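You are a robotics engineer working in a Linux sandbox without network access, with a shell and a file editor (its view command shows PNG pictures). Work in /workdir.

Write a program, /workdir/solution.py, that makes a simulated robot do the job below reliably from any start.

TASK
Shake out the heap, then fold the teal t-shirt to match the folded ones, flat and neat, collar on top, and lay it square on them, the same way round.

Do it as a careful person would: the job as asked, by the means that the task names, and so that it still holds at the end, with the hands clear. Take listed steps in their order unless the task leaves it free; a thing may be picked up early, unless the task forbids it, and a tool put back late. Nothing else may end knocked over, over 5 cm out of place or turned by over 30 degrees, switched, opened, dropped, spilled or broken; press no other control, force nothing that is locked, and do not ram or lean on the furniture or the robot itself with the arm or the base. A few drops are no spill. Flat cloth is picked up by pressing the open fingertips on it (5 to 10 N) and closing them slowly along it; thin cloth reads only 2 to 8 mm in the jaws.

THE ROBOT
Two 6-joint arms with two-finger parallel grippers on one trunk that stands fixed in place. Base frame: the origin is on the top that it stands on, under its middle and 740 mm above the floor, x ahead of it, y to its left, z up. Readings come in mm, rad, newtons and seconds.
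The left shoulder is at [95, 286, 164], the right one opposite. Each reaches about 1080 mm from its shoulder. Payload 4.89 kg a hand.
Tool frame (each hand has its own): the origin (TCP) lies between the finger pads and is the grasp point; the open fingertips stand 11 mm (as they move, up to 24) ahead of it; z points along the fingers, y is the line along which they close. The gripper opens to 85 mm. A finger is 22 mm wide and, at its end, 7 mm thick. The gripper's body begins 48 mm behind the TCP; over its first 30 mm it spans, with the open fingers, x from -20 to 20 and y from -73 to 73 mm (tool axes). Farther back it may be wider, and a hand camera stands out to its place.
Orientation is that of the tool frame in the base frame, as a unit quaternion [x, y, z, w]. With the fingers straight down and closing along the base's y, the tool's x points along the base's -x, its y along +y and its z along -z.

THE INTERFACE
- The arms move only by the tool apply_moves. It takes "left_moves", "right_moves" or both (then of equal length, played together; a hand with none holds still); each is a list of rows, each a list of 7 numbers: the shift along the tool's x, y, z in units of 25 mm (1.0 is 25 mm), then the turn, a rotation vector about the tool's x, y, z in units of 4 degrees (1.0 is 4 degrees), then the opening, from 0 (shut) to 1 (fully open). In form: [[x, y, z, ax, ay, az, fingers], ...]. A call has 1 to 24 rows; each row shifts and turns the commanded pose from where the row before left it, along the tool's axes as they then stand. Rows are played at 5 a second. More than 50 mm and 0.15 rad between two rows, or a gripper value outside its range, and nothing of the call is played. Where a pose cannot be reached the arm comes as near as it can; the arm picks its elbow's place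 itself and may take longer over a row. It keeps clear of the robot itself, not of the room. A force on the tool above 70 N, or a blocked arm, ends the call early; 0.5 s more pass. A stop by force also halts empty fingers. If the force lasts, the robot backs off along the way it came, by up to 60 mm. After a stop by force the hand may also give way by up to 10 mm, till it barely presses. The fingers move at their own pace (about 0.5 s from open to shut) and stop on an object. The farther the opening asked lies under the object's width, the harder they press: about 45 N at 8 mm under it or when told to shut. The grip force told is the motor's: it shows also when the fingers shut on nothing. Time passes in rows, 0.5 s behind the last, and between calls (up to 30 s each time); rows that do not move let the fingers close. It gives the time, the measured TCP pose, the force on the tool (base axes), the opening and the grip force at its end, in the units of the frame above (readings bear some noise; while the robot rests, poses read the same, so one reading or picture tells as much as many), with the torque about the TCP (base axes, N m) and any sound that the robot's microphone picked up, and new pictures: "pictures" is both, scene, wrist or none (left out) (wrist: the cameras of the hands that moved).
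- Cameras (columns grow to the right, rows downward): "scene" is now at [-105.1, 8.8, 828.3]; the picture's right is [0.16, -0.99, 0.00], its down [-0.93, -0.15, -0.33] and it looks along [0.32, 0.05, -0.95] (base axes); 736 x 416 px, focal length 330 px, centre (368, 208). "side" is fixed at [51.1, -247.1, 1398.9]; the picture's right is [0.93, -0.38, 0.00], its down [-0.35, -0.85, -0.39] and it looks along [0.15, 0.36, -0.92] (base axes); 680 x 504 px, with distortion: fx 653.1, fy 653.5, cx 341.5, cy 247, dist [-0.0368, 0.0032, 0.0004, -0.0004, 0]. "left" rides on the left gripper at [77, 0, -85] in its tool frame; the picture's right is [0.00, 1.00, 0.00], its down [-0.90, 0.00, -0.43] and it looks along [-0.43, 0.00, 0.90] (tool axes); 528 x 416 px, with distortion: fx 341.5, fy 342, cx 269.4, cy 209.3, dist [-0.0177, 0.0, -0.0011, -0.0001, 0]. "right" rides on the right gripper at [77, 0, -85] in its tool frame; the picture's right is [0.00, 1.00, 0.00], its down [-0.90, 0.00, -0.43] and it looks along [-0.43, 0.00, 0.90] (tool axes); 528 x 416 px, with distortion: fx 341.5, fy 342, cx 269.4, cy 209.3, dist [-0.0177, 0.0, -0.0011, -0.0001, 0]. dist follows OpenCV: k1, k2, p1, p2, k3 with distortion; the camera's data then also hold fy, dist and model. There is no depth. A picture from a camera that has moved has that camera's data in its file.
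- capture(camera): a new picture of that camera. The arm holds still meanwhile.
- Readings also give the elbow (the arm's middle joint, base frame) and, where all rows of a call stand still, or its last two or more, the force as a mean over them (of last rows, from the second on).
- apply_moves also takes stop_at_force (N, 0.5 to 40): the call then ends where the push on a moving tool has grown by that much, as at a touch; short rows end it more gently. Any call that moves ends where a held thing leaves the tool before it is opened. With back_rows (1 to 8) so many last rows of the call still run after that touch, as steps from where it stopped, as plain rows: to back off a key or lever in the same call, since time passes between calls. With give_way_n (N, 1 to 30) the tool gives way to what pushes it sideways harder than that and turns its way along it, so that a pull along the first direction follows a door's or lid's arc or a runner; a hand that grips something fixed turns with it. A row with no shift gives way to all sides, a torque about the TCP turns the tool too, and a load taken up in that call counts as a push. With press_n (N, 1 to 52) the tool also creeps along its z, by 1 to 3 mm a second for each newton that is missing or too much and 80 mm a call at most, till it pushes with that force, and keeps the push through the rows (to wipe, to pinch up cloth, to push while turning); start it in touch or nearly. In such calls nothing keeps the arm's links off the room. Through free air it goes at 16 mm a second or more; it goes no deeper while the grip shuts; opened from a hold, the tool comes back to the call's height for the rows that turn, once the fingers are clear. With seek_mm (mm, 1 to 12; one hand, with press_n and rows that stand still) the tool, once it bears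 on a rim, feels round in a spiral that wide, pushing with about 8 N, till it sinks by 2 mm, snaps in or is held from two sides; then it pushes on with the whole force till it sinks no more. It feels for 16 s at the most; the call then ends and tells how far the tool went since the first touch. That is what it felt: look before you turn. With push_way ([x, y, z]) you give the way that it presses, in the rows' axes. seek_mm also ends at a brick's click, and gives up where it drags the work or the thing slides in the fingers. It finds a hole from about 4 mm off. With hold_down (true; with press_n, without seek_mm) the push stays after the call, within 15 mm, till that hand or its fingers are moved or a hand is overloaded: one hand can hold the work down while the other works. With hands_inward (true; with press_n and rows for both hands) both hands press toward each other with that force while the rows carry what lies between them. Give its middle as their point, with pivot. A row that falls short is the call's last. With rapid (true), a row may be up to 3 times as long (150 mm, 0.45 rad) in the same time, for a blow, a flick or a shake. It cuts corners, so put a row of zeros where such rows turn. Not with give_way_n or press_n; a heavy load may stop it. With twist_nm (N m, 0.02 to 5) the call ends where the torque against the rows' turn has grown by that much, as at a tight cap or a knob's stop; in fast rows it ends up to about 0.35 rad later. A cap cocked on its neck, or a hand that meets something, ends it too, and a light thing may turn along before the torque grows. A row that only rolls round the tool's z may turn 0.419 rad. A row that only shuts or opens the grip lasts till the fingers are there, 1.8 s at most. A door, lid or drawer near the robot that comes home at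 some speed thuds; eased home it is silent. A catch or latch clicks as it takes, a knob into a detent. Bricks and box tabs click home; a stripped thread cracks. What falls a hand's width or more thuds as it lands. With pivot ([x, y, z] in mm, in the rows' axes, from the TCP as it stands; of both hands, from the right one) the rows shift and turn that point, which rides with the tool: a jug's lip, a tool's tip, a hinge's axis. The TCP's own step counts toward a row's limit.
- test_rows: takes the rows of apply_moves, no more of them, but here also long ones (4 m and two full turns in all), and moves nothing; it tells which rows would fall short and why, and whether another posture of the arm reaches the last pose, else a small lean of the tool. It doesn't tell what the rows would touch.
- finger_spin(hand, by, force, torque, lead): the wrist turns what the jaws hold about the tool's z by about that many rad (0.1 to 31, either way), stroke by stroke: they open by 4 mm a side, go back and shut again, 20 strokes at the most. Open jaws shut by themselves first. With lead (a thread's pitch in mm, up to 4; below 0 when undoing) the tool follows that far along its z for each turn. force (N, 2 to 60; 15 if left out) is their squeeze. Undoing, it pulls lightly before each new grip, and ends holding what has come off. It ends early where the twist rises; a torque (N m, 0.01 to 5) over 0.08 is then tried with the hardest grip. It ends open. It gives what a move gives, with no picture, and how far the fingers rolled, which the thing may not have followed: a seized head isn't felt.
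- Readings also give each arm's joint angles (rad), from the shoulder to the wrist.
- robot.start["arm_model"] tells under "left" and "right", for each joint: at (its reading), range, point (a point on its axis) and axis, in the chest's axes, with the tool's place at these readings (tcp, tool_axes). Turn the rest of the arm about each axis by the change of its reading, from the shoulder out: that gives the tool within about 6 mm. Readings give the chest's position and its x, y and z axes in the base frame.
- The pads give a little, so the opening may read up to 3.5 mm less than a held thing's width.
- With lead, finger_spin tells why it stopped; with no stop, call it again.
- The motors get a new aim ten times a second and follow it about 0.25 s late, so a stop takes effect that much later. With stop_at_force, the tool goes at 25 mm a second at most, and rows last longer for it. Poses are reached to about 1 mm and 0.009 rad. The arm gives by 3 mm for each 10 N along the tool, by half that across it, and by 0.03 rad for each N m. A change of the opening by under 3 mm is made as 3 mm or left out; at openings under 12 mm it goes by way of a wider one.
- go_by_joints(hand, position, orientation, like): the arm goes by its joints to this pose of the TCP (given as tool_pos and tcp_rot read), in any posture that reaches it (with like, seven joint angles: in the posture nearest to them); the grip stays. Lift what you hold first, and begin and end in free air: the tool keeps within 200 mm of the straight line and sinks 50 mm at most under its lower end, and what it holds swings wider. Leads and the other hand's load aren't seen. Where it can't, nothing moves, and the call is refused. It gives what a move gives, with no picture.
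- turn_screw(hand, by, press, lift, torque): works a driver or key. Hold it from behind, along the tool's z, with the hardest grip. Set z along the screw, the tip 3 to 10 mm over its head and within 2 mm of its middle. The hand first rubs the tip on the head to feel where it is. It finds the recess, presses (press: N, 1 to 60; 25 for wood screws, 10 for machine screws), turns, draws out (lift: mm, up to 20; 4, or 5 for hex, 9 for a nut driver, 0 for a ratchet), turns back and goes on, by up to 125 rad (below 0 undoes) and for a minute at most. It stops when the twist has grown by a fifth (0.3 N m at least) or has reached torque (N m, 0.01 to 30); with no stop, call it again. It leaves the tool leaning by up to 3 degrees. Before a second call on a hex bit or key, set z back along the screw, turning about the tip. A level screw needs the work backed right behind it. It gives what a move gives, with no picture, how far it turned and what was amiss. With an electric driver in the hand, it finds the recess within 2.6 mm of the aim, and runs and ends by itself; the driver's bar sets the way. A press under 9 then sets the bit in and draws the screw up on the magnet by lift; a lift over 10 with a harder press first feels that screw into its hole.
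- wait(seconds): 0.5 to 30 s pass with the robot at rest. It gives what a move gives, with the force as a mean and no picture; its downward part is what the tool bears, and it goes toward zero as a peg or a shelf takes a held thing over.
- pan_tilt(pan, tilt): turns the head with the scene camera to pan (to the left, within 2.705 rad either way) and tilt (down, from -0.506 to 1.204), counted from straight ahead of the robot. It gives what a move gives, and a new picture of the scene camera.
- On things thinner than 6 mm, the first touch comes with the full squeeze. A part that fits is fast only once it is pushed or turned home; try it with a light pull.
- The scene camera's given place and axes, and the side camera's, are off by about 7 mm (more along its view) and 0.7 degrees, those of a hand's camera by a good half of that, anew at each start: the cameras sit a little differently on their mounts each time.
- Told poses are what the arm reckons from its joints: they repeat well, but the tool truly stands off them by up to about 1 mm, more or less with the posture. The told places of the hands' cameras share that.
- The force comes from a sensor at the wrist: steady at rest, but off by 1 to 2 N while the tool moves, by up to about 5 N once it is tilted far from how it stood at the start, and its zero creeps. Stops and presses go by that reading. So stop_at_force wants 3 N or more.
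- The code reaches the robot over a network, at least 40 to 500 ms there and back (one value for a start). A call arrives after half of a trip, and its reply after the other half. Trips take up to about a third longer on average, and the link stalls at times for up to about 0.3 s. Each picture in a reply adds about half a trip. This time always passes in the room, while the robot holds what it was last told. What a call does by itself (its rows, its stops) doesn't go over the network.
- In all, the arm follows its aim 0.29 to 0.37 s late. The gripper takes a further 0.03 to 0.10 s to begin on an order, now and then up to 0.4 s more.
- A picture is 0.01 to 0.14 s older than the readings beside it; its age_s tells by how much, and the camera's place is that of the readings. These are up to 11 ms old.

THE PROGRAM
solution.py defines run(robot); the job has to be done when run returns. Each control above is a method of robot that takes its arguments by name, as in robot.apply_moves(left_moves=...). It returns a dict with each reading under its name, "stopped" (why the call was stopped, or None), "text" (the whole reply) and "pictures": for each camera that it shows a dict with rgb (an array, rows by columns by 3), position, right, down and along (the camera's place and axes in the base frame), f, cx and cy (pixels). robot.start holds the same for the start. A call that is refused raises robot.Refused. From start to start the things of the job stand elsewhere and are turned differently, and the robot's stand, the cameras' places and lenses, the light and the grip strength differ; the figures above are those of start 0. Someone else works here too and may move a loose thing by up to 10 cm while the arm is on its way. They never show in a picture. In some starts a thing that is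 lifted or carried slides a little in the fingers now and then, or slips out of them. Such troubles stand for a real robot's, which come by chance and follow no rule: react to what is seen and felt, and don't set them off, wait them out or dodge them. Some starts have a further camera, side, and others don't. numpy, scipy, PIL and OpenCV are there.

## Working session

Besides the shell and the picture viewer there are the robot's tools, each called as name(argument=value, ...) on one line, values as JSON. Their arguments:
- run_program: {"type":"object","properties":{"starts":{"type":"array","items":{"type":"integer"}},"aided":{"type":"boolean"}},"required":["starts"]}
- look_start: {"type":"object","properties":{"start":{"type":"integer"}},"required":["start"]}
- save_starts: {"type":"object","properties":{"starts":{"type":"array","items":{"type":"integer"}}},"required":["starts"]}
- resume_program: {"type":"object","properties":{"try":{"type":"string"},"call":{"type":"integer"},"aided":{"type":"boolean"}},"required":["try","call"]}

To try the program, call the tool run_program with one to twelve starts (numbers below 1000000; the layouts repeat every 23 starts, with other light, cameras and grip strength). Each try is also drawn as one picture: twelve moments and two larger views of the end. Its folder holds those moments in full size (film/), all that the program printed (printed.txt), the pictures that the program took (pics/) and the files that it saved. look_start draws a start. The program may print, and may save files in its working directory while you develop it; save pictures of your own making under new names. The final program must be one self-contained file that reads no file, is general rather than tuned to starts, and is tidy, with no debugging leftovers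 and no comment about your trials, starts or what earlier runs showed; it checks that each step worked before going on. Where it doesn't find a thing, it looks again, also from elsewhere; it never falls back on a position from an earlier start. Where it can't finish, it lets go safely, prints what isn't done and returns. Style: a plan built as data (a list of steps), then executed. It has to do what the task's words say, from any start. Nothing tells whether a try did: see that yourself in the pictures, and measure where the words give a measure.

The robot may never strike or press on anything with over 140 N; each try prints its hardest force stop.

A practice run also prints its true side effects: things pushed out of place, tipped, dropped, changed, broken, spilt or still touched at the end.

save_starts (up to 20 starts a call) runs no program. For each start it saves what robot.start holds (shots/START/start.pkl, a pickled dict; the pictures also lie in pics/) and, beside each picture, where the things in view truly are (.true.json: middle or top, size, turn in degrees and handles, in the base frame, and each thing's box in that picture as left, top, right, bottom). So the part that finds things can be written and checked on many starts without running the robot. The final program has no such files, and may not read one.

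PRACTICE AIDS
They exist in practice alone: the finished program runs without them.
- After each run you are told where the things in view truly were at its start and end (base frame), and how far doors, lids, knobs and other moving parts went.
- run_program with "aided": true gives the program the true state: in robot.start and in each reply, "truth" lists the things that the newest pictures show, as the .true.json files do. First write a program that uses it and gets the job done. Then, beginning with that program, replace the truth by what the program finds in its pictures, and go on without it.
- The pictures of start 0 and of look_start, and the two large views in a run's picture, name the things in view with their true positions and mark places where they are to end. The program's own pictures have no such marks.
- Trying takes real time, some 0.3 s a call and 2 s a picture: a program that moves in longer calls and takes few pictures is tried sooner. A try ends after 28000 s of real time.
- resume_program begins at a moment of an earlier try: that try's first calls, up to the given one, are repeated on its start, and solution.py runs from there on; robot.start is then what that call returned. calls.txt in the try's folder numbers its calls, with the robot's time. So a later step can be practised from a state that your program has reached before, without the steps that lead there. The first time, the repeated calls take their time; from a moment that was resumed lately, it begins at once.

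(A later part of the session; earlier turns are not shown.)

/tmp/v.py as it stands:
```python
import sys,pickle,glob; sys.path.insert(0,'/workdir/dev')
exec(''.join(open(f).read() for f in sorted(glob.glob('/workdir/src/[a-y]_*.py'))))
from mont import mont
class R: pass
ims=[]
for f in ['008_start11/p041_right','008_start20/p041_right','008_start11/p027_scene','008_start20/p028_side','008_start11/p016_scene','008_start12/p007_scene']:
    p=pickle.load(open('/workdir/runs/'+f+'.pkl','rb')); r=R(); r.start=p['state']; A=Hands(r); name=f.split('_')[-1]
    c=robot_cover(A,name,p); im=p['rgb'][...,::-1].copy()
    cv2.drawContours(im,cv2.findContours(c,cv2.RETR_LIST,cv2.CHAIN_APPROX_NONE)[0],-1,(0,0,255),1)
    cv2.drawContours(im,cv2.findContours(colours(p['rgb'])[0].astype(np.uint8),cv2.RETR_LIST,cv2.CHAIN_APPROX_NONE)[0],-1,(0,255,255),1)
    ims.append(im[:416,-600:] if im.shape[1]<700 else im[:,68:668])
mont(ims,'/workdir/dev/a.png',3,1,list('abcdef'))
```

```bash
cd /workdir; cat src/h_cloth.py src/i_ways.py
```

```text
# ---------------------------------------------------------------- reading the shirt

# The print as (along, across) from the gem's middle, which lies GEM_AT up from the shirt's middle.
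GEM = np.array([[37, 33], [6, 52], [-52, 0], [6, -52], [37, -33]], float)
LETTERS = np.stack(np.meshgrid([-72.0, -68.0, -64.0], np.arange(-68.0, 69.0, 4)), -1).reshape(-1, 2)
GEM_AT = 89.0


def find_print(view, cloth):
    """The shirt's frame as its print tells it, or None where no whole gem shows."""
    ink = grown(cloth, -3) & view.seen & ~view.teal
    gems = [blob for blob in blobs(grown(grown(ink, -8), 8)) if area(blob & view.purple) > 1500]
    if not gems or not 3500 < area(gems[0]) < 9000:
        return None
    middle, depth, letters = GRID[gems[0]].mean(0), depth_in(gems[0]), ink & ~grown(gems[0], 4)
    edge = resampled(np.vstack([GEM, GEM[:1]]), 5)
    frames = [Frame(middle, angle) for angle in np.radians(np.arange(0, 360, 3))]
    best = min(frames, key=lambda frame: np.abs(sample(depth, frame(edge))).mean() - 8 * sample(letters, frame(LETTERS)).mean())
    return Frame(best([-GEM_AT, 0]), best.angle)


def bends(line, reach=14.0):
    """How sharply an outline turns at each of its points; corners that stand out count above 0."""
    step = int(reach / CELL)
    ahead, behind = (np.roll(line, -step, 0) - line) @ [1, 1j], (line - np.roll(line, step, 0)) @ [1, 1j]
    return np.angle(ahead / behind)


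def stretches(line, arcs):
    """For each point of an outline, the points that far along it, as complex numbers about their middle."""
    around = (line @ [1, 1j])[(np.arange(len(line))[:, None] + (arcs / CELL).astype(int)) % len(line)]
    return around - around.mean(1, keepdims=True)


def laid_over(around, half, arcs):
    """How far each stretch of an outline lies off a symmetric piece of edge that is turned to fit it."""
    half = resampled(np.asarray(half, float), 1.0)[abs(arcs)]
    model = half[:, 0] + 1j * np.sign(arcs) * half[:, 1]
    model -= model.mean()
    turn = around @ model.conj()
    return around * (turn / abs(turn)).conj()[:, None] - model


def find_neck(line, expected=None):
    """The index of the neck's middle on an outline, and how far (mm) the outline there is from a collar's and shoulders'."""
    arcs, misfit = np.arange(-126, 127, 6), np.inf
    around, weights = stretches(line, arcs), np.where(abs(arcs) < 80, 2.0, 1.0)
    weights = np.sqrt(weights / weights.sum())
    hinges = np.c_[arcs ** 0, arcs, np.maximum(0, arcs - 55), np.maximum(0, -arcs - 55)] * weights[:, None]
    for dip, width in itertools.product((0.7, 1.1), (0.9, 1.0, 1.1)):
        half = HALF_EDGE[:7] * [1, width]
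        half[:2, 0] = half[2, 0] + dip * (half[:2, 0] - half[2, 0])
        off = laid_over(around, half, arcs).real
        detail = off * weights - (off * weights) @ hinges @ np.linalg.pinv(hinges)
        misfit = np.minimum(misfit, norm(detail) + 0.3 * np.sqrt((off ** 2).mean(1)))
    if expected is not None:
        misfit = misfit - 1.0 + np.maximum(0, norm(line - expected) - 30) / 15
    return int(np.argmin(misfit)), float(misfit.min())


def find_hem(line, facing):
    """How far (mm) an outline is from a hem between two square corners, the index of its middle, and its half length.

    A hem that faces the given way is the likelier one."""
    found, likely = [], 3 * unit(np.roll(line, -50, 0) - np.roll(line, 50, 0)) @ perp(heading(facing))
    for half in (146, 154, 162, 170):
        arcs = np.arange(-half - 80, half + 81, 6)
        misfit = np.sqrt((abs(laid_over(stretches(line, arcs), [[0, 0], [0, half], [-90, half]], arcs)) ** 2).mean(1)) - likely
        found.append((float(misfit.min()), int(np.argmin(misfit)), half))
    return min(found)


def creases(view, mask):
    """The share of a mask's inside that lies in the shade of folds and wrinkles."""
    light = np.log(view.rgb[..., 1] + 6.0)
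    shade = cv2.GaussianBlur(light, (0, 0), 6.0) - cv2.GaussianBlur(light, (0, 0), 1.2)
    inside = grown(mask & view.teal, -14)
    return area(inside & (shade > 0.09)) / max(area(inside), 1.0)


# ---------------------------------------------------------------- the ways that the job needs
# Where both hands hold one edge, the way on the left of their frame comes first.

PINCH_OPENING, PINCH_FORCE = 42.0, 7.0
HANG_HEIGHT, FULL_STRETCH, FAR_END, TRAIL_HALF = 520.0, 285.0, 200.0, 235.0
FOLD_LINE, FOLD_TAPER, FOLD_ROLL, FOLD_LEAN = 102.0, 0.012, 7.0, 0.6
HEM_OVER, STACK_HALF, SHIRT_HANG, PACKET_HANG, LANDING_AT = 27.0, 80.0, 445.0, 219.0, -116.0
PUSH_LEAN, PUSH_RUN_UP, PUSH_HEIGHT = 0.2, 24.0, 3.4
# A pinch at the folded hem: its turn, and how far it lies inside the hem and inside the side.
HEM_PINCHES = ((0.0, 9.0, 24.0), (np.pi / 4, 10.0, 11.0), (np.pi / 2, 13.0, 7.0))
EDGE_TURNS, TURNS_ROUND, EITHER_WAY = (0.0, 0.35, -0.35), (0.0, 0.8, -0.8, 1.57), (0.0, np.pi)
SPREAD_ENDS = ((-260, 230), (-260, 150), (-260, 105), (-160, 130), (-90, 130), (-30, 130), (30, 130))

Hold = collections.namedtuple("Hold", "frame half height yaws")
Take = collections.namedtuple("Take", "grips yaws turns inward")


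def reversal(frame):
    """Half a turn for a frame that points back at the robot, else none."""
    return np.pi * (np.cos(frame.angle) < -0.3)


def hands_for(frame):
    """The hands that work on the left and on the right of a frame."""
    return HANDS[::-1] if reversal(frame) else HANDS


def corner_turns(sense):
    """A corner may be pinched across either of its edges, or between them."""
    return tuple(sense * np.pi / 4 * np.arange(3))


def pinch_at(point, yaw, height=3.0):
    return Station(at(point, height), yaw, pinch=True)


def hold_of(points, height, yaws):
    """The hold of two hands at these points, the left one first."""
    span = points[0] - points[1]
    return Hold(Frame(np.mean(points, 0), bearing(span) - np.pi / 2), norm(span[:2]) / 2, height, np.array(yaws))


def squared(yaws, frame):
    """The yaws nearest to these with which the fingers close along a frame's first axis."""
    return yaws + wrap(2 * (frame.angle + np.pi / 2 - np.array(yaws))) / 2


def abreast(frame, yaws, stops):
    """Ways of both hands side by side. A stop is (along, height, half span, wrists' lean apart, fingers' lean ahead)."""
    return [[Station(at(frame([along, side * half]), height), yaw, np.array([0.3 * apart + ahead, -side * apart]) @ frame.axes)
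             for along, height, half, apart, ahead in stops] for side, yaw in zip((1, -1), yaws)]


def chained(*pairs):
    return [[station for pair in pairs for station in pair[k]] for k in range(2)]


def swung(start, end, apart=0.25):
    """Ways that carry both hands from one hold to another."""
    turn = wrap(end.frame.angle - start.frame.angle)
    pairs = []
    for share in np.linspace(0, 1, 3 + int(max(abs(turn), *abs(end.yaws - start.yaws)) / 0.9)):
        origin, half, height, yaws = ((1 - share) * a + share * b for a, b in
                                      zip((start.frame.origin, *start[1:]), (end.frame.origin, *end[1:])))
        pairs.append(abreast(Frame(origin, start.frame.angle + share * turn), yaws, [(0, height, half, 0.1 + (apart - 0.1) * share, 0)]))
    return chained(*pairs)


def leaving(way, toward):
    """A way with a last station that draws the opened fingers off the cloth."""
    return way + [way[-1]._replace(tip=way[-1].tip + at(25 * toward, 65))]


def laden(ways, beyond, length, floor):
    """The ways of two hands with cloth of a length hanging between them and some way beyond."""
    loads = []
    for left, right in zip(*ways):
        tops = np.linspace(left.tip, right.tip, 9) + np.outer(np.linspace(beyond, -beyond, 9), unit(left.tip - right.tip))
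        loads.append((tops - 50 * UP, np.c_[tops[:, :2], np.maximum(floor + 20, tops[:, 2] - length + 20)], np.full(9, 20.0)))
    return [[station._replace(load=load) for station, load in zip(way, loads)] for way in ways]


def first_plan(site, options, hands=None):
    """The cost and the poses of the first of several (penalty, ways, turns) that fits."""
    for penalty, ways, turns in options:
        cost, poses = site.plan(ways, turns, hands)
        if poses:
            return cost + penalty, poses
    return 100.0, None


def trail_way(trail, pinch):
    """From a pinch to hanging the shirt from one hand, and on to laying it down in a line, its lowest tip first."""
    top = trail([-TRAIL_HALF - 30, 0])
    stops = (at(0.7 * pinch.tip[:2] + 0.3 * top, 330), at(top, 590), at(trail([-15, 0]), 305), at(trail([TRAIL_HALF, 0]), 25))
    return leaving([pinch] + [Station(stop, pinch.yaw) for stop in stops], trail.axes[0])


def hanging_ways(start, frame, yaws, half, stretched):
    """From a hold on points twice half apart to hanging the shirt over a frame with slack, and on to a stretch."""
    high = Hold(frame, np.clip(half - 8, 70, stretched - 30), HANG_HEIGHT, np.array(yaws))
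    return chained(swung(start, high), abreast(frame, yaws, [(0, HANG_HEIGHT, stretched, 0.25, 0)]))


def lane_ways(lane, half, start, yaws):
    """From a hold to hanging the shirt over the lane."""
    return hanging_ways(start, Frame(lane([FAR_END - 70, 0]), lane.angle), yaws, half, FULL_STRETCH)


def spreading_ways(lane, yaws, half, end, end_half):
    """Lays the hanging shirt down toward the robot, so that what hangs lowest lies at the lane's far end."""
    start = FAR_END + HANG_HEIGHT - np.interp(half, [180, 250], [480, 385])
    end, end_half = max(end, start - HANG_HEIGHT + 25), min(half, end_half)
    halves = (half, min(half, end_half + 100), min(half, end_half + 15), end_half)
    stops = [(along, HANG_HEIGHT - start + along, span, 0.2, 0) for along, span in zip(np.linspace(start, end, 4), halves)]
    return [leaving(way, -lane.axes[0]) for way in abreast(lane, yaws, stops + [(end, 20, end_half, 0.15, 0)])]


def spreading_options(site, lane, yaws, half):
    """The spreading ways that end on the free table and keep the cloth off the posts, with their ranks by length."""
    for rank, end in enumerate(SPREAD_ENDS):
        ways = spreading_ways(lane, yaws, half, *end)
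        spans = np.linspace(*([station.tip for station in way[:-1]] for way in ways), 12)
        if sample(site.posts, spans).min() > 25 and sample(site.free, spans[[0, -1], -1]).min() > 15:
            yield rank, ways


def bed_ways(bed, yaws, half):
    """Lays the shirt that hangs by its shoulders on its bed, hem first."""
    end = 236 - 0.43 * half
    high = abreast(bed, yaws, [(end - SHIRT_HANG, SHIRT_HANG + 20, half, 0.2, 0), (end - 240, 300, half, 0.2, 0)])
    low = abreast(bed, yaws, [(end - 120, 200, half, 0.15, -0.1), (end - 38, 92, half, 0.1, -0.35), (end, 14, half, 0.05, -0.5)])
    return [leaving(way, bed.axes[0]) for way in chained(laden(high, 175 - half, SHIRT_HANG, 0), low)]


def shoulder_ways(bed, half, start, yaws):
    """From a hold on the shoulders to hanging the shirt over its bed and laying it there."""
    return chained(hanging_ways(start, Frame(bed([-40, 0]), bed.angle), yaws, half, 215), bed_ways(bed, yaws, half))


def plan_lift(site, take, frame, onward):
    """Poses for a take and for the ways onward(frame, half, hold, yaws) from it, or None.

    Where the arms would have to cross and the take has an inward way, one hand first carries its grip round the
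    other one: its poses come first."""
    grips, yaws, turns, inward = take
    start, hands = hold_of(grips, 130, yaws), hands_for(frame)
    half, square = start.half, squared(yaws, start.frame)
    pinches = [[pinch_at(grip, yaw)] for grip, yaw in zip(grips, yaws)]
    if abs(wrap(start.frame.angle - reversal(frame))) < 2.1:
        _, poses = site.plan(chained(pinches, onward(frame, half, start, square + wrap(frame.angle - start.frame.angle))), turns, hands)
        if poses:
            return None, poses
    found = []
    for first, second in ((0, 1), (1, 0)) if inward is not None else ():
        points, halfway, left_turns = np.array(grips), np.array(yaws), list(turns)
        points[first] = grips[second] + 170 * inward
        angle = hold_of(points, 0, yaws).frame.angle
        turn = wrap(angle - start.frame.angle) + wrap(frame.angle - angle)
        halfway[first] += turn / 2
        ways = onward(frame, half, hold_of(points, 130, halfway), square + turn)
        carried = [Station(at(grips[first], 100), yaws[first]), Station(at(points[first], 130), halfway[first])]
        _, lead = site.plan([pinches[first] + carried + ways[first][1:]], [turns[first]], (HANDS[first],))
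        if lead and abs(wrap(angle)) < 2.1:
            left_turns[first] = (yaw_of(lead[HANDS[first]][0][1]) - yaws[first],)
            cost, poses = site.plan(chained([ways[k][:1] if k == first else pinches[k] for k in range(2)], ways), left_turns, HANDS)
            if poses:
                found.append((cost, first, {hand: stops[:2] + poses[hand][:1] for hand, stops in lead.items()}, poses))
    return min(found)[2:] if found else None


def fold_way(start, end, yaw, rest_height):
    """Carries an edge over in an arc a little flatter than the flap's own."""
    toward, length = unit(end - start), norm(end - start)
    top = 0.36 * length
    arc = ((0.17, 0.7 * top + 6, -0.2), (0.5, top + 6, 0.2), (0.8, 0.6 * top + rest_height, 0.7), (1, rest_height, 1))
    return leaving([pinch_at(start, yaw)] + [Station(at(start + share * length * toward, z), yaw, -toward * FOLD_LEAN * lean)
                                             for share, z, lean in arc], toward)


def side_ways(shirt, side, grips):
    """Folds the points grips of one side, as (along, out), over the fold line; with the turns that their pinches allow."""
    line = Frame((0, FOLD_LINE + FOLD_ROLL), FOLD_TAPER)
    return ([fold_way(*shirt(np.array([grip, line(line.local(grip) * [1, -1])]) * [1, side]), shirt.angle, 16) for grip in grips],
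            [corner_turns(side) if along < -190 else EDGE_TURNS for along, _ in grips])


def plan_half_fold(site, shirt, corners, top):
    """Folds the hem, pinched near its corners, up to the top."""
    def way(corner, turn, along, inward):
        side = np.sign(corner[1])
        grip = corner + [along, -side * inward]
        return fold_way(shirt(grip), shirt([top + HEM_OVER - along, grip[1]]), shirt.angle + np.pi / 2 - side * turn, 26)

    pairs = sorted((left[0] + right[0], left, right) for left, right in itertools.product(HEM_PINCHES, repeat=2))
    return first_plan(site, ((turns, [way(corner, *pinch) for corner, pinch in zip(corners, pair)], None) for turns, *pair in pairs))


def stack_ways(fold, pile, most_lean):
    """Turns the packet over like a page, from the frame at the middle of its fold onto the pile."""
    yaws, landing = np.full(2, fold.angle + np.pi / 2), Frame(pile([LANDING_AT, 0]), pile.angle)
    turned = yaws + wrap(pile.angle - fold.angle)
    taken = abreast(fold, yaws, [(10, 12, STACK_HALF, 0.1, 0.24), (74, 170, STACK_HALF, 0.1, 0)])
    carried = swung(Hold(Frame(fold([124, 0]), fold.angle), STACK_HALF, 335, yaws),
                    Hold(Frame(landing([140, 0]), pile.angle), STACK_HALF, 335, turned), 0.1)
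    laid = abreast(landing, turned, [(along * PACKET_HANG, PILE_TOP + up * PACKET_HANG, STACK_HALF, 0.1, -most_lean * lean) for along, up, lean in
                                     ((0, 1.14, 0.3), (0.12, 0.92, 0.4), (0.5, 0.64, 0.6), (0.84, 0.28, 0.85), (1, 0.08, 1))])
    return [leaving([way[0]._replace(pinch=True, load=None)] + way[1:], pile.axes[0])
            for way in laden(chained(taken, carried, laid), 8, PACKET_HANG, PILE_TOP)]


def plan_stack(site, fold):
    options = itertools.product((None, [(0.0, -0.6), (0.0, 0.6)]), (FOLD_LEAN, 0.0))
    return first_plan(site, ((rank, stack_ways(fold, site.pile, lean), turns) for rank, (turns, lean) in enumerate(options)))


def plan_push(site, origin, shift):
    """Poses in which both open fingertips of a hand shove the board from an origin along one of its axes, or None."""
    way, best = unit(shift), (LEAST_ROOM, None)
    edge = origin - abs(site.pile.axes @ way) @ BOARD_HALF * way
    start, end = edge - PUSH_RUN_UP * way, edge + shift - 5 * way
    if sample(site.posts, np.linspace(start, end)[:, None] + np.outer([-46, 46], perp(way))).min() < 25:
        return None
    for hand, flip in itertools.product(HANDS, EITHER_WAY):
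        axes = fingers_down(bearing(way) + flip, PUSH_LEAN, bearing(way))
        poses = [(at(spot, height) - OPEN_TIP_AHEAD * axes[:, 2], axes) for spot, height in
                 ((start, 130), (start, PUSH_HEIGHT), (end, PUSH_HEIGHT), (end - 15 * way, 15), (end - 30 * way, 130))]
        q = inverse(hand, *through(poses, 6))
        room = min(own_room(hand, q).min(), room_between(links_at(hand, q), links_at(OTHER[hand], PARKED[OTHER[hand]])).min())
        if room > best[0] and np.abs(np.diff(q, axis=0)).max() < 1:
            best = (room, {hand: poses})
    return best[1]


def plan_pushes(site, goal, slack=15.0):
    """The pushes, two at most, that take the board from its place to near a goal, or None."""
    shifts = [length * axis for length, axis in zip(site.pile.local(goal), site.pile.axes) if abs(length) > slack]
    for order in (shifts, shifts[::-1]):
        origins = site.pile.origin + np.cumsum([np.zeros(2), *order], 0)
        pushes = [site.bears(origin + shift) and plan_push(site, origin, shift) for origin, shift in zip(origins, order)]
        if all(pushes):
            return pushes
    return None


# ---------------------------------------------------------------- choosing where to work

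WORK_MIDDLE, HEADINGS = np.array([330.0, 0.0]), np.radians(np.arange(-75, 76, 5))
SLEEVE_GRIPS = np.array([[120.0, 251.0], [85.0, 229.0], [165.0, 192.0], [50.0, 205.0], [20.0, 163.0], [-20.0, 161.0]])
CORNER_GRIP, SHOULDER_GRIP = np.array([-222.0, 162.0]), np.array([180.0, 160.0])
LANE_EDGE = np.array([[FAR_END + 10, 0], [FAR_END + 10, 190], [40, 220], [-80, 140], [-220, 100], [-220, 0]])


def both_sides(points, step=None):
    points = np.atleast_2d(points) if step is None else resampled(points, step)
    return np.vstack([points, points * [1, -1]])


def spread_over(edge):
    """Points on a closed edge and all over its inside."""
    return np.vstack([edge * share for share in (1.0, 0.75, 0.5, 0.2)])


def ranked_frames(site, needs, angles, stride=3):
    """Frames that meet needs best. A need is (distances, points, margin wanted, lack that costs 1)."""
    cells = np.argwhere((site.free > 90) & (norm(GRID - WORK_MIDDLE) < 380))
    cells = cells[(cells % stride == 0).all(1)]
    origins, found = GRID[tuple(cells.T)], []
    for angle in angles:
        cost = 0.3 * (wrap(2 * angle) / 2) ** 2 + (norm(origins - WORK_MIDDLE) / 280) ** 2
        for distances, points, margin, lack in needs:
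            spots = cells[:, None] + np.round(Frame((0, 0), angle)(points) / CELL).astype(int)
            least = distances[tuple(np.clip(spots, 0, np.array(distances.shape) - 1).T)].min(0)
            cost += (np.maximum(0, margin - least) / lack) ** 2
        for _ in range(4):
            best = np.argmin(cost)
            found.append((cost[best], Frame(origins[best], angle)))
            cost = np.where(norm(origins - origins[best]) < 16, np.inf, cost)
    return sorted(found, key=lambda entry: entry[0])


def cheapest(frames, efforts, enough=4):
    """The frame that costs least once the arms' efforts there are counted in, or None."""
    found = []
    for cost, frame in frames[:120]:
        if len(found) >= enough or (found and cost > min(found)[0] - 0.5):
            break
        for effort in efforts(frame):
            cost += 0.25 * effort
            if effort >= 100:
                break
        else:
            found.append((cost, len(found), frame))
    return min(found)[2] if found else None


def lane_frames(site, stride=3):
    edge, far = both_sides(LANE_EDGE, 35), both_sides(LANE_EDGE[:3], 35)
    needs = [(site.table, edge, 22, 20), (site.board, far, 25, 35), (site.board, edge, 0, 45),
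             (site.posts, spread_over(far), 70, 35), (site.posts, spread_over(edge), 0, 60), (site.posts, both_sides(SPREAD_ENDS[3]), 120, 60)]
    return ranked_frames(site, needs, HEADINGS[abs(HEADINGS) < 1.1], stride)


def bed_frames(site, stride=3):
    body, sleeves, strip = both_sides(HALF_EDGE[8:], 30), both_sides(HALF_EDGE[4:9], 30), rim(np.array([234.0, 112.0]), 30)
    grips = both_sides([SHOULDER_GRIP, CORNER_GRIP])
    needs = [(site.table, np.vstack([body, grips]), 25, 15), (site.table, both_sides(HALF_EDGE[2]), -10, 15), (site.table, sleeves, 0, 50),
             (site.board, strip, 4, 10), (site.board, body, 5, 25), (site.board, sleeves, 5, 120), (site.board, grips, 30, 15),
             (site.posts, spread_over(np.vstack([body, sleeves])), 10, 5), (site.free, np.vstack([body, sleeves]), 45, 70)]
    return ranked_frames(site, needs, HEADINGS + reversal(site.pile), stride)


def choose_lane(site):
    """Where the shirt is shaken out and spread."""
    def efforts(lane):
        yaws, grips = np.full(2, lane.angle + np.pi / 2), lane(both_sides([FAR_END - 30, 160]))
        pinches = [[pinch_at(grip, yaws[0])] for grip in grips]
        yield site.plan(chained(pinches, lane_ways(lane, 160, hold_of(grips, 130, yaws), yaws)), [EDGE_TURNS] * 2, HANDS)[0]
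        for half in (160, 270):
            yield first_plan(site, ((0.7 * rank, ways, [EITHER_WAY] * 2) for rank, ways in spreading_options(site, lane, yaws, half)), HANDS)[0]

    return cheapest(lane_frames(site), efforts)


def choose_trail(site, lane):
    """Where the shirt is laid down in a line; the frame's first axis points the way of the hand, toward the pile's side."""
    def directed(frame):
        return Frame(frame.origin, frame.angle + np.copysign(np.pi / 2, frame.local(site.pile.origin)[1]))

    def efforts(frame):
        yaws, grips = np.full(2, frame.angle), frame(both_sides([0, TRAIL_HALF]))
        yield site.plan([trail_way(directed(frame), pinch_at(directed(frame)([-120, 0]), frame.angle))], [TURNS_ROUND])[0]
        pinches = [[pinch_at(grip, frame.angle)] for grip in grips]
        yield site.plan(chained(pinches, lane_ways(lane, TRAIL_HALF, hold_of(grips, 130, yaws), yaws)), [TURNS_ROUND] * 2, HANDS)[0]

    line = both_sides(np.array([[0, 0], [0, TRAIL_HALF]]), 40)
    best = cheapest(ranked_frames(site, [(site.free, line, 100, 30)], HEADINGS[abs(HEADINGS) < 1.1]), efforts, 2)
    return best and directed(best)


def choose_bed(site):
    """Where the shirt is laid flat and folded."""
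    def efforts(bed):
        yaws, hands = np.full(2, bed.angle + np.pi / 2), hands_for(bed)
        yield site.plan(bed_ways(bed, yaws, 170), [EITHER_WAY] * 2, hands)[0]
        yield plan_half_fold(site, bed, both_sides([-240.0, 108.0]), 234)[0]
        yield plan_stack(site, Frame(bed([15, 0]), bed.angle))[0]
        for side in (1, -1):
            free = [grip for grip in SLEEVE_GRIPS if site.pinch_turns(bed(grip * [1, side]), bed.angle)]
            yield first_plan(site, ((2 * rank, *side_ways(bed, side, [grip, CORNER_GRIP])) for rank, grip in enumerate(free[:3])))[0]
        retake = [[pinch_at(grip, yaws[0]), Station(at(grip, 130), yaws[0])] for grip in bed(both_sides(SHOULDER_GRIP))]
        yield min(6, site.plan(retake, [EDGE_TURNS] * 2, hands)[0])

    return cheapest(bed_frames(site), efforts)


def roomy_sites(site):
    """The site as it is and as it would be with the board pushed aside, the one with most room for least pushing first."""
    found = []
    for offset in itertools.product(range(-240, 241, 60), repeat=2):
        goal = site.pile(offset)
        if norm(goal - WORK_MIDDLE) + 1 > norm(site.pile.origin - WORK_MIDDLE) and plan_pushes(site, goal) is not None:
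            moved = Site(site.table, Frame(goal, site.pile.angle))
            if plan_pushes(moved, site.pile.origin) is not None:
                reach = max(norm(goal - SHOULDER[hand][:2]) for hand in HANDS)
                found.append((bed_frames(moved, 8)[0][0] + lane_frames(moved, 8)[0][0] + 0.8 * np.count_nonzero(offset)
                              + norm(offset) / 400 + (max(0, reach - 950) / 40) ** 2, len(found), moved))
    return [moved for _, _, moved in sorted(found)]
```

```bash
cd /workdir; cat src/j_job.py; cat dev/v.py; cat dev/mk.sh
```

```text
# ---------------------------------------------------------------- the job

BODY = both_sides(HALF_EDGE[8:11], 12)
HEM = resampled(np.array([[-240.0, 150.0], [-240.0, -150.0]]), 12)
SHOULDERS = both_sides(HALF_EDGE[:5], 12)
ENDS = np.vstack([HEM, SHOULDERS])[abs(np.vstack([HEM, SHOULDERS])[:, 1]) < 85]
OPEN_SIDE, FOLDED_SIDE = resampled(HALF_EDGE[8:11], 10), Frame((0, FOLD_LINE), FOLD_TAPER)(np.outer(range(-220, 160, 10), [1, 0]))
FIRST_ARCS, LATER_ARCS = (150, 130), (195, 172, 150)
MOST_TOIL, MOST_LAYS, ROPE_AREA, HALF_DIAGONAL, STICKS_OUT, SLEEVES_OUT = 15, 3, 5e4, 264.0, FOLD_LINE + 38, 222.0

# How the shirt last hung: by what, at which half span, over which frame it was laid and where the hands let go.
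Hung = collections.namedtuple("Hung", "by half frame ends", defaults=(None, None, None))


class Spoilt(Trouble):
    """The shirt lies so that trying the same step again is of no use."""


class Sight:
    """The shirt as it was seen from above."""

    def __init__(self, view, cloth):
        self.view, self.cloth = view, cloth
        self.line, self.depth, self.clear = outline(cloth), depth_in(cloth), depth_in(view.seen)

    def grip_at(self, index, reach=26.0):
        """A place for a pinch inside a point of the outline: the middle of the cloth within reach of it."""
        return GRID[self.cloth & (norm(GRID - self.line[index]) < reach)].mean(0)

    def yaw_at(self, index):
        return bearing(self.line[(index + 8) % len(self.line)] - self.line[index - 8])

    def ink(self):
        return area(grown(self.cloth, -8) & self.view.seen & ~self.view.teal & ~self.view.wood)

    def face_up(self):
        return self.ink() > 300

    def sides(self, middle, arc, face_up=False):
        """The indices that far along the outline from an index: the one on the wearer's left first, where that is the neck."""
        return [(middle + side * int(arc / CELL)) % len(self.line) for side in ((-1, 1) if face_up else (1, -1))]

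    def peaks(self, score, apart):
        """Indices on the outline with the highest scores, each well apart from those before it."""
        while np.isfinite(score.max()):
            index = int(np.argmax(score))
            yield index
            score = np.where(norm(self.line - self.line[index]) < apart, -np.inf, score)

    def tips(self, reach, count):
        """Indices of the sharp corners that reach farthest."""
        return list(itertools.islice(self.peaks(reach + 35 * np.minimum(bends(self.line, 24.0), 1.6), 35), count))


class Worker(Eyes):
    """Finds the shirt on the table and handles it."""

    def __init__(self, robot):
        super().__init__(robot)
        self.site = self.trail = self.lane = self.bed = self.sight = self.region = None
        self.lowest = 0.0

    def cloth_in(self, view, near):
        """The shirt's mask in a view: the teal near a place that is not the pile's."""
        cloths = [blob for blob in blobs(solid(view.hide(self.site.pile_box)) & (self.site.table > -120)) if area(blob) > 2500]
        if not cloths:
            raise Trouble("the shirt is not seen")
        return max(cloths, key=lambda blob: area(blob & (norm(GRID - near) < 300)) + 0.01 * area(blob))

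    def expect(self, frame, shape, lowest=0.0):
        """Notes where the shirt is being laid, and on which side of the frame its part that hung lowest will lie."""
        points = frame(resampled(np.vstack([shape, shape[:1]]), 70))
        self.region, self.lowest = points[sample(self.site.table, points) > -40], frame.angle + lowest

    def see(self, height=4.0):
        """The shirt, seen anew unless it has not been touched since."""
        if self.sight is None:
            if self.region is None:
                self.travel(ASIDE, opening=dict.fromkeys(HANDS, 1.0))
                rough = self.cloth_in(self.head_view((300, 0, 0), 15.0), self.lane.origin)
                self.region = outline(grown(hull(rough), 60), 70)
            points, self.region = self.region, None
            view = self.look(points, height)
            cloth = self.cloth_in(view, points.mean(0))
            unseen = grown(cloth, 8) & ~view.seen & (self.site.free > 12) & (self.site.board > 30)
            if area(unseen) > 500:
                view.add(self.look(GRID[unseen].mean(0) + rim(np.array([120, 120]), 60), height).hide(self.site.pile_box))
                cloth = self.cloth_in(view, points.mean(0))
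            self.sight, self.region = Sight(view, cloth), outline(grown(hull(cloth), 30), 70)
        return self.sight

    def locate_pile(self, table, places, top=PILE_TOP):
        for place in places:
            pile = measure_pile(self.look(place + rim(PILE_HALF + 45, 60), top - 5))
            if pile is not None:
                self.site = Site(table, pile)
                self.keep_off = self.site.pile_rods
                return
        raise Trouble("the pile is not seen")

    def holds(self, hand):
        return self.opening[hand] == 0 and self.width(hand) > 1.0

    def check_hold(self, hands):
        if not all(self.holds(hand) for hand in hands):
            raise Trouble("the cloth is not in the fingers")

    def approach(self, poses, others=ASIDE, floor=120.0):
        """Brings the opened fingers down to the first of each hand's poses."""
        if not poses:
            raise Trouble("the arms have no room to take the cloth there")
        self.sight = None
        hover = {hand: (stops[0][0] + HOVER * UP, stops[0][1]) for hand, stops in poses.items()}
        self.travel({**others, **hover}, floor, opening=dict.fromkeys(poses, PINCH_OPENING / 85))
        self.go(legs(poses, None, 1))

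    def squeeze(self, hands, anchor=None):
        """Presses the fingertips on the cloth and shuts them; the finger nearer to an anchor point stays where it is."""
        rows, widths = {}, np.linspace(PINCH_OPENING, 12.5, 5)
        for hand in hands:
            side = 0 if anchor is None else np.sign(self.axes(hand)[:2, 1] @ (anchor - self.tip(hand)[:2]))
            closing = [[0, side * (widths[0] - widths[1]) / 50, 0, 0, 0, 0, width / 85] for width in widths]
            rows[hand] = [[0] * 6 + [widths[0] / 85], *closing, [0] * 7]
        self.send(rows, press_n=PINCH_FORCE)
        self.check_hold(hands)

    def pinch(self, poses, anchor=None, **options):
        """Pinches the cloth at the first of each hand's poses, and returns the rest of them."""
        self.approach(poses, **options)
        self.squeeze(poses, anchor)
        return legs(poses, 1)

    def take(self, lead, poses):
        """Pinches the cloth with both hands, one of them first where it has a lead; returns the rest of the poses."""
        if lead:
            self.go(self.pinch(lead), speed=200)
            self.pinch({hand: stops for hand, stops in poses.items() if hand not in lead}, others={}, floor=200.0)
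        else:
            self.pinch(poses)
        return legs(poses, 1)

    def put(self, poses, speed):
        """Carries the cloth through the poses, lets go at the last but one and draws off toward the last."""
        self.go(legs(poses, None, -1), speed=speed)
        self.grip(dict.fromkeys(poses, 0.4))
        with contextlib.suppress(Trouble):
            self.go(legs(poses, -1))

    def shake(self, hands, way, slack=np.zeros(3)):
        """Swings the hands to and fro along a level direction, after each has given the cloth some slack."""
        stroke = at(90 * way, 30)
        if self.track_room(self.lines({hand: [(self.place(hand) + stroke, self.axes(hand))] for hand in hands})) < 0:
            stroke = -80 * UP
        shifts = [0 * stroke] + [stroke, 0 * stroke, -stroke, 0 * stroke] * 2 + [0 * stroke] * 2
        self.send({hand: [[*self.axes(hand).T @ shift / 25, 0, 0, 0, 0] for shift in [-SIDE[hand] * slack] + shifts]
                   for hand in hands}, rapid=True)
        self.check_hold(hands)

    def hang(self, poses):
        """Lifts the shirt through the poses, draws it taut on the way to the last of them and shakes it.

        Returns half the span at which it was taut."""
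        self.go(legs(poses, None, -1), speed=350)
        self.check_hold(HANDS)
        self.go(legs(poses, -1), stop_at_force=3, speed=60)
        self.check_hold(HANDS)
        span = self.tip("left") - self.tip("right")
        self.shake(HANDS, -perp(unit(span[:2])), 10 * unit(span))
        return norm(span) / 2

    def lay(self, poses):
        self.go(legs(poses, None, 1), rest=3)
        self.check_hold(HANDS)
        self.put(legs(poses, 1), 240)

    def lay_line(self, poses):
        """Hangs the shirt from one hand, shakes it and lays it along the trail."""
        self.go(legs(poses, None, 2), speed=400)
        self.check_hold(poses)
        self.expect(self.trail, CORNERS * [TRAIL_HALF + 50, 110], np.pi)
        self.shake(poses, self.trail.axes[0])
        self.put(legs(poses, 2), 300)

    def push(self, poses):
        """Sets the open fingertips down beside the board and shoves it along."""
        (hand, (above, down, *_)), = poses.items()
        self.travel({**ASIDE, hand: above}, 160.0, opening=dict.fromkeys(HANDS, 1.0))
        self.go({hand: [(down[0] + 70 * UP, down[1])]})
        self.go({hand: [down]}, stop_at_force=8)
        landed = self.place(hand)[2] < down[0][2] + 2.5
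        if landed:
            self.go(legs(poses, 2, 3), stop_at_force=30)
        self.go({hand: [(place + at((self.place(hand) - poses[hand][2][0])[:2], 0), axes) for place, axes in poses[hand][3:]]})
        if not landed:
            raise Trouble("the fingers do not get down beside the board")

    def let_go(self):
        """Lowers what the hands hold onto the table, opens them and lifts them off it."""
        holding = tuple(hand for hand in HANDS if self.holds(hand) and self.tip(hand)[2] > 150)
        shut = [hand for hand in HANDS if self.opening[hand] < 0.9]
        with contextlib.suppress(Trouble):
            if holding:
                self.region, self.lowest = None, self.lane.angle
                middle = np.mean([self.tip(hand)[:2] for hand in holding], 0)
                for end in (-60, 30):
                    poses = self.onward(holding, [[Station(at(0.7 * (self.tip(hand)[:2] - middle) + self.lane([along, 0]), z), self.yaw(hand))
                                                   for along, z in ((FAR_END - 80, self.tip(hand)[2]), (end, 70))] for hand in holding], TURNS_ROUND)
                    if poses:
                        self.go(poses)
                        break
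        with contextlib.suppress(Trouble):
            if shut:
                self.sight = None
                self.grip(dict.fromkeys(shut, 0.5))
                self.shift({hand: max(5.0, 150 - self.tip(hand)[2]) * UP for hand in shut})
        self.unwind()


class Job(Worker):
    """The steps of the job. Each checks what it began with or left, and raises Trouble where that is amiss."""

    def __init__(self, robot):
        super().__init__(robot)
        self.home = self.aside = self.shirt = self.lift = None
        self.pushed, self.on_pile, self.hung, self.toil, self.lays = False, False, Hung("nothing"), 0, 0

    def choose_places(self, site):
        self.lane, self.bed = choose_lane(site), choose_bed(site)
        self.trail = self.lane and self.bed and choose_trail(self.site, self.lane)
        return self.trail is not None

    def survey(self):
        self.keep_off = self.sight = None
        self.travel(ASIDE, opening=dict.fromkeys(HANDS, 1.0))
        view = self.head_view((300, 0, 0), 0.0)
        rough = find_pile(view.level(PILE_TOP - 5))
        self.locate_pile(find_table(view), ([] if rough is None else [rough.origin]) + [np.array([330.0, y]) for y in (400, -400, 0)])
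        self.home = self.home or self.site.pile
        self.aside = next((site.pile.origin for site in roomy_sites(self.site)[:4] if self.choose_places(site)), None)
        if self.aside is None:
            raise Trouble("no place on the table is fit for folding")
        self.region = outline(grown(hull(self.cloth_in(view, self.lane.origin)), 60), 70)

    def move_board(self, goal, cloth=None):
        """Pushes the board with its pile, square to how it first stood, until it is seen near the goal."""
        for _ in range(5):
            self.locate_pile(self.site.table, [self.site.pile.origin, goal], PILE_TOP + 20 * self.on_pile)
            site = Site(self.site.table, Frame(self.site.pile.origin, self.home.angle))
            pushes = plan_pushes(site, goal) or plan_pushes(site, goal, 30.0)
            if not pushes:
                return
            (_, (start, axes), (end, _), *_), = pushes[0].values()
            if cloth and sample(cloth.depth, start + np.outer([-46, 46], axes[:, 1])).max() > -8:
                raise Spoilt("the shirt lies where the board has to be pushed")
            self.pushed = True
            self.push(pushes[0])
            self.site = Site(site.table, Frame(site.pile.origin + (end - start)[:2] * (1 - PUSH_RUN_UP / norm(end - start)), site.pile.angle))

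    def make_room(self):
        if norm(self.site.pile.origin - self.aside) > 45:
            self.move_board(self.aside, self.see())
            if not self.choose_places(self.site):
                raise Trouble("there is no room for folding")
            self.aside = self.site.pile.origin

    def put_back(self):
        if self.pushed:
            self.move_board(self.home.origin)
            if norm(self.site.pile.origin - self.home.origin) > 35:
                raise Trouble("the board is not back in its place")

    def lift_heap(self):
        """Takes the top layer near the shirt's middle, feeling down for it step by step, and shakes the shirt out from there."""
        base, self.on_pile = PILE_TOP * self.on_pile, False
        if base:
            spots = self.site.pile(self.dice.uniform(-50, 50, (12, 2)))
        else:
            depth, middle = np.minimum(self.see().depth, self.site.free - 20), GRID[self.see().cloth].mean(0)
            spots = GRID[depth >= min(45.0, 0.7 * depth.max())]
            spots = [spots[np.argmin(norm(spots - middle - self.dice.normal(size=2) * scatter))] for scatter in range(15, 75, 5)]
        plans = (self.site.plan([trail_way(self.trail, pinch_at(spot, 0.0, base + 34))], [TURNS_ROUND])[1] for spot in spots)
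        poses = next((poses for poses in plans if poses), None)
        self.approach(poses)
        hand, = poses
        for drop in (12, 11, 0):
            self.grip({hand: 0.0})
            if self.holds(hand):
                break
            self.shift({hand: -max(drop, 1) * UP}, opening={hand: PINCH_OPENING / 85})
        else:
            if base:
                raise Trouble("the shirt is not on the pile")
            self.squeeze(poses)
        self.lay_line(legs(poses, 1))

    def hang_by_tip(self):
        """Shakes the shirt out from the tip that hung lowest, so that it lies with two opposite corners at its ends."""
        sight = self.see()
        for tip in sight.tips(sight.line @ heading(self.lowest), 5):
< truncated lines 302-311 >
...""
        printed = find_print(sight.view, sight.cloth)
        expected, due = printed and printed(HALF_EDGE[0]), self.hung.by == "hem" or self.hung.frame is self.bed
        if due and not printed:
            along, across = self.hung.frame.local(sight.line).T
            expected = sight.line[np.argmax(along - 2 * abs(across))]
        neck, misfit = find_neck(sight.line, expected)
        width = np.ptp(sight.line @ unit(np.subtract(*sight.line[sight.sides(neck, 110)])))
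        return neck if (misfit < 3.2 if due else misfit < 2.4 and area(sight.cloth) > 8e4 and width > 330) else None

    def shoulder_takes(self, sight, order=1):
        """Takes at the shoulders, if they show; with order 1 the wearer's left one comes first."""
        neck = self.neck_in(sight)
        for arc in () if neck is None else LATER_ARCS if self.lays or area(sight.cloth) > 1.45e5 else FIRST_ARCS:
            spots = sight.sides(neck, order * arc, sight.face_up())
            yaws = [sight.yaw_at(spot) for spot in spots]
            grips = sight.line[spots] + 8 * np.array([perp(heading(yaw)) for yaw in yaws])
            turns = [self.site.pinch_turns(grip, yaw, EDGE_TURNS) for grip, yaw in zip(grips, yaws)]
            if all(turns):
                yield Take(grips, yaws, turns, None)

    def hem_takes(self, sight):
        """Takes at the hem's corners, if it shows: first the one that will leave the shirt with the right face up for its bed."""
        misfit, middle, half = find_hem(sight.line, self.lowest)
        yaw = bearing(sight.line[(middle + 50) % len(sight.line)] - sight.line[middle - 50])
        printed, due = find_print(sight.view, sight.cloth), self.hung.by == "shoulders"
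        face_up = sight.face_up() if due else printed is not None and np.sin(printed.angle - yaw) > 0.3
        grips = np.array([sight.grip_at(index) for index in sight.sides(middle, -half, face_up != bool(reversal(self.bed)))])
        for order, inward in ((1, perp(heading(yaw))), (-1, None)) if misfit < (7.7 if due else 5.0) else ():
            turns = [self.site.pinch_turns(grip, yaw, corner_turns(-np.sign((grip - grips.mean(0)) @ heading(yaw)))) for grip in grips[::order]]
            if all(turns):
                yield Take(grips[::order], [yaw, yaw], turns, inward)

    def tip_takes(self, sight, near):
        """Takes at the tip that hung lowest and at the one farthest from it, or at the nearer one of those last held."""
        pairs = []
        for first, low in enumerate(sight.tips(sight.line @ heading(self.lowest), 3)):
            reach = norm(sight.line - sight.line[low])
            if near:
                reach = -norm(sight.line - self.hung.ends[np.argmin(norm(self.hung.ends - sight.line[low]))])
            pairs += [(first + second, low, other) for second, other in enumerate(sight.tips(reach, 4))]
        for _, *pair in sorted(pairs):
            pair.sort(key=lambda index: -sight.line[index] @ perp(heading(self.lane.angle / 2)))
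            grips, yaws = np.array([sight.grip_at(index, 30) for index in pair]), [sight.yaw_at(index) for index in pair]
            turns = [self.site.pinch_turns(grip, yaw, TURNS_ROUND) for grip, yaw in zip(grips, yaws)]
            if all(turns) and norm(grips[0] - grips[1]) > 130:
                yield Take(grips, yaws, turns, None)

    def takes(self, sight):
        """All takes for spreading the shirt with their names, the most promising first."""
        kinds = [("hem", self.hem_takes(sight)), ("shoulders", self.shoulder_takes(sight, -1)), ("shoulders", self.shoulder_takes(sight))]
        if self.hung.by == "far tips" and self.hung.half < HALF_DIAGONAL:
            kinds.append(("near tips", self.tip_takes(sight, True)))
        kinds.append(("far tips", self.tip_takes(sight, False)))
        return ((name, take) for name, takes in kinds for take in takes)

    def spread_once(self, sight):
        """Takes the shirt with both hands, stretches it, shakes it and spreads it on the lane."""
        for by, take in self.takes(sight):
            lift = plan_lift(self.site, take, self.lane, lane_ways)
            if lift:
                break
        else:
            raise Spoilt("the shirt cannot be taken with both hands")
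        self.toil, self.lays = self.toil + (3 if "tips" in by else 1), 0
        poses = self.take(*lift)
        self.hung = Hung("nothing")
        half = self.hang(poses)
        for share, turns in ((1.0, TURNS_ROUND[:3]), (0.8, TURNS_ROUND[:3]), (0.7, (1.5, -1.5, 2.4, -2.4, 0.0))):
            for _, ways in spreading_options(self.site, self.lane, [self.yaw(hand) for hand in HANDS], share * (half - 8)):
                poses = self.onward(HANDS, ways, turns)
                if poses:
                    self.expect(self.lane, np.vstack([LANE_EDGE, LANE_EDGE[::-1] * [1, -1]]) * [1.12, 1.25])
                    self.lay(poses)
                    by = "far tips" if by == "hem" and not 133 < half < 193 else by
                    self.hung = Hung(by, half, self.lane, np.array([way[-2].tip[:2] for way in ways]))
                    return
        raise Trouble("the arms have no room to spread the shirt")

    def plan_lay(self, sight):
        """Plans the lift by the shoulders that leads onto the bed, and tells whether there is one."""
        lifts = (plan_lift(self.site, take, self.bed, shoulder_ways) for take in self.shoulder_takes(sight) if self.lays < MOST_LAYS)
        self.lift = next((lift for lift in lifts if lift), None)
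        return self.lift is not None

    def spread_out(self):
        """Goes from corners to corners until the shoulders can be taken."""
        while not self.plan_lay(self.see()):
            if self.toil >= MOST_TOIL or ("tips" in self.hung.by and area(self.see().cloth) < ROPE_AREA):
                raise Spoilt("the shirt is still tangled")
            self.spread_once(self.see())

    def lay_flat(self):
        """Takes the shirt by its shoulders, shakes it and lays it face down on its bed."""
        self.toil, self.lays = self.toil + 1, self.lays + 1
        poses, hands, count = self.take(*self.lift), hands_for(self.bed), len(bed_ways(self.bed, (0, 0), 0)[0])
        self.hung = Hung("nothing")
        half = self.hang(legs(poses, None, -count))
        self.expect(self.bed, EDGE * 1.06, np.pi)
        ways = bed_ways(self.bed, squared([self.yaw(hand) for hand in hands], self.bed), half - 6)
        self.lay(self.onward(hands, ways) or legs(poses, -count))
        self.shirt, self.hung = self.bed, Hung("shoulders", half, self.bed)

    def in_sight(self, sight, model):
        """The points of a model of the shirt that are seen on the open table."""
        points = self.shirt(model)
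        return model[(sample(self.site.free, points) > 5) & (sample(sight.clear, points) > 8)]

    def refit(self, sight, model):
        for scale in (20.0, 8.0):
            shown = self.in_sight(sight, model)
            if len(shown) < len(model) / 4:
                raise Spoilt("too little of the shirt is seen")
            self.shirt, _ = fit_edge(sight.depth, shown, self.shirt, scale)

    def flatness(self, sight):
        """How far the sides, the hem and the shoulders lie off their places, the share in creases and the sleeves' reach."""
        self.refit(sight, np.vstack([BODY, HEM, SHOULDERS]))
        off = [np.percentile([0, *abs(sample(sight.depth, self.shirt(self.in_sight(sight, model))))], 90) for model in (BODY, HEM, SHOULDERS)]
        across = self.shirt.local(sight.line)[:, 1]
        sleeves = [(side * across).max() for side in (1, -1) if len(self.in_sight(sight, np.array([[90, side * SLEEVES_OUT]])))]
        return (*off, creases(sight.view, filled(self.shirt(CORNERS * [225, 150]))), min(sleeves, default=SLEEVES_OUT))

    def check_flat(self):
        sight = self.see()
        sides, hem, shoulders, creased, sleeves = self.flatness(sight)
        if sides > 14 or hem > 14 or shoulders > 18 or creased > 0.05 or sight.face_up():
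            raise Spoilt("the shirt does not lie flat and face down")
        if sleeves < SLEEVES_OUT and self.lays < 2 and self.plan_lay(sight):
            raise Spoilt("a sleeve is rolled in")

    def fold(self, poses, toward, speed):
        """Pinches an edge without drawing the shirt along, and carries it over to where a mirror shows the pinch."""
        rest = self.pinch(poses, self.shirt.origin)
        for hand, stops in rest.items():
            drift = (self.place(hand) - poses[hand][0][0])[:2]
            shares = np.minimum(1, np.arange(1, len(stops) + 1) / (len(stops) - 1))
            rest[hand] = [(place + at(drift - 2 * share * (drift @ toward) * toward, 0), axes) for (place, axes), share in zip(stops, shares)]
        self.put(rest, speed)

    def loose_grips(self, sight, side):
        """For the upper and the lower part of one side, where it sticks out beyond its fold: places to take it, best first."""
        (along, out), found = (self.shirt.local(sight.line) * [1, side]).T, []
        for region, best, slant in ((along > -70, 112, 0.5), (along <= -70, -260, 0.25)):
            score = np.where(region & (out > STICKS_OUT), out - slant * abs(along - best), -np.inf)
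            grips = (sight.grip_at(index, 22) for index in sight.peaks(score, 25))
            found.append([self.shirt.local(grip) * [1, side] for grip in
                          itertools.islice((grip for grip in grips if self.site.pinch_turns(grip, self.shirt.angle)), 4)])
        return [grips for grips in found if grips]

    def fold_side(self, side):
        """Folds the right side (-1) or, after it, the left one (1) onto the back."""
        for attempt in range(4):
            sight = self.see(8.0)
            edges = [FOLDED_SIDE if attempt else OPEN_SIDE, (FOLDED_SIDE if side > 0 else OPEN_SIDE) * [1, -1]]
            self.refit(sight, np.vstack([ENDS, *edges]) * [1, side])
            found = self.loose_grips(sight, side)
            if not found:
                return
            pairs = sorted(itertools.product(*map(enumerate, found)), key=lambda pair: sum(rank for rank, _ in pair))
            options = [[grip for _, grip in pair] for pair in pairs[:6]] + [[grip] for grips in found for grip in grips[:2]]
            plans = (self.site.plan(*side_ways(self.shirt, side, grips))[1] for grips in options)
            self.fold(next((poses for poses in plans if poses), None), self.shirt.axes[1], 140)
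        raise Spoilt("the side does not stay folded")

    def box(self, sight, length):
        """The frame and the half sizes of the folded shirt, which has to be square and of about this half length."""
        frame, half, misses = fit_box(sight.line, self.shirt)
        if abs(half - [length, FOLD_LINE + 2]).max() > 16 or misses.max() > 24 or misses.min() < -32:
            raise Spoilt("the shirt is not folded square")
        return frame, half

    def fold_half(self):
        sight = self.see(8.0)
        self.shirt, half = self.box(sight, 230)
        local = self.shirt.local(sight.line)
        hem = local[local[:, 0] < 30 - half[0]]
        corners = [[hem[np.argsort(abs(hem[:, 1] - 0.78 * across))[:8], 0].mean(), across] for across in (hem[:, 1].max(), hem[:, 1].min())]
        self.fold(plan_half_fold(self.site, self.shirt, np.array(corners), local[:, 0].max())[1], self.shirt.axes[0], 160)
        self.expect(self.shirt, CORNERS * [160, 150] + [117, 0])

    def stack(self):
        self.locate_pile(self.site.table, [self.site.pile.origin])
        packet, half = self.box(self.see(18.0), PILE_HALF[0])
        poses = self.pinch(plan_stack(self.site, Frame(packet([-half[0], 0]), packet.angle))[1], packet.origin)
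        self.go(legs(poses, None, -5), speed=180, rest=2)
        self.check_hold(HANDS)
        self.on_pile = True
        self.put(legs(poses, -5), 120)

    def neatness(self):
        """Of the shirt on the pile: where its collar lies, its turn, how far its edges lie beyond the pile's and how far a part sticks out."""
        pile = self.site.pile
        view = self.look(pile(rim(PILE_HALF + 70, 60)), PILE_TOP + 15)
        cloths = blobs(solid(view) & filled(pile(CORNERS * (PILE_HALF + 120))))
        printed = cloths and find_print(view, cloths[0])
        if not printed:
            raise Spoilt("the print is not on top")
        box, half, misses = fit_box(outline(cloths[0]), pile)
        beyond = (abs(pile.local(box(CORNERS * half))) - PILE_HALF).max()
        return (*pile.local(printed(HALF_EDGE[0])), wrap(printed.angle + np.pi - pile.angle), beyond, misses.max())

    def check_stack(self):
        along, across, turn, beyond, out = self.neatness()
        if abs(along - COLLAR_AT) > 25 or abs(across) > 24 or abs(turn) > 0.17 or beyond > 22 or out > 13:
            raise Spoilt("the shirt does not lie neatly on the pile")


Step = collections.namedtuple("Step", "name action tries back")
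PLAN = [
    Step("survey the table", Job.survey, 3, "survey the table"),
    Step("shake out the heap", Job.lift_heap, 4, "survey the table"),
    Step("push the pile aside if room is short", Job.make_room, 3, "shake out the heap"),
    Step("shake it out from a tip", Job.hang_by_tip, 3, "shake out the heap"),
    Step("spread it out", Job.spread_out, 3, "shake out the heap"),
    Step("lay it face down", Job.lay_flat, 1, "spread it out"),
    Step("check that it lies flat", Job.check_flat, 2, "spread it out"),
    Step("fold the right side in", lambda job: job.fold_side(-1), 3, "shake out the heap"),
    Step("fold the left side in", lambda job: job.fold_side(1), 3, "shake out the heap"),
    Step("fold it in half", Job.fold_half, 3, "shake out the heap"),
    Step("lay it on the pile", Job.stack, 3, "shake out the heap"),
    Step("check it on the pile", Job.check_stack, 3, "shake out the heap"),
    Step("push the pile back", Job.put_back, 3, "push the pile back"),
]
TIME_LIMIT, MOST_TROUBLES = 1500.0, 80


def run(robot):
    job, names = Job(robot), [step.name for step in PLAN]
    index, tries, troubles = 0, 0, 0
    while index < len(PLAN) and troubles < MOST_TROUBLES and job.now["clock"] < TIME_LIMIT:
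        step = PLAN[index]
        try:
            step.action(job)
            index, tries = index + 1, 0
        except Trouble as trouble:
            print(f"{step.name}: {trouble}")
            job.let_go()
            tries, troubles = tries + 1, troubles + 1
            if isinstance(trouble, Spoilt) or tries >= step.tries:
                index, tries = names.index(step.back), 0
    job.let_go()
    with contextlib.suppress(Trouble):
        if index < len(PLAN):
            job.put_back()
    with contextlib.suppress(Trouble):
        job.travel(DONE, opening=dict.fromkeys(HANDS, 1.0))
    if index < len(PLAN):
        print("Not done: " + "; ".join(names[index:]))
TIME_LIMIT = 600.0
#!/bin/bash
cd /workdir; cat src/[a-y]_*.py dev/dbg.py "$@" dev/tail.py > solution.py; python3 -m py_compile solution.py && date
```

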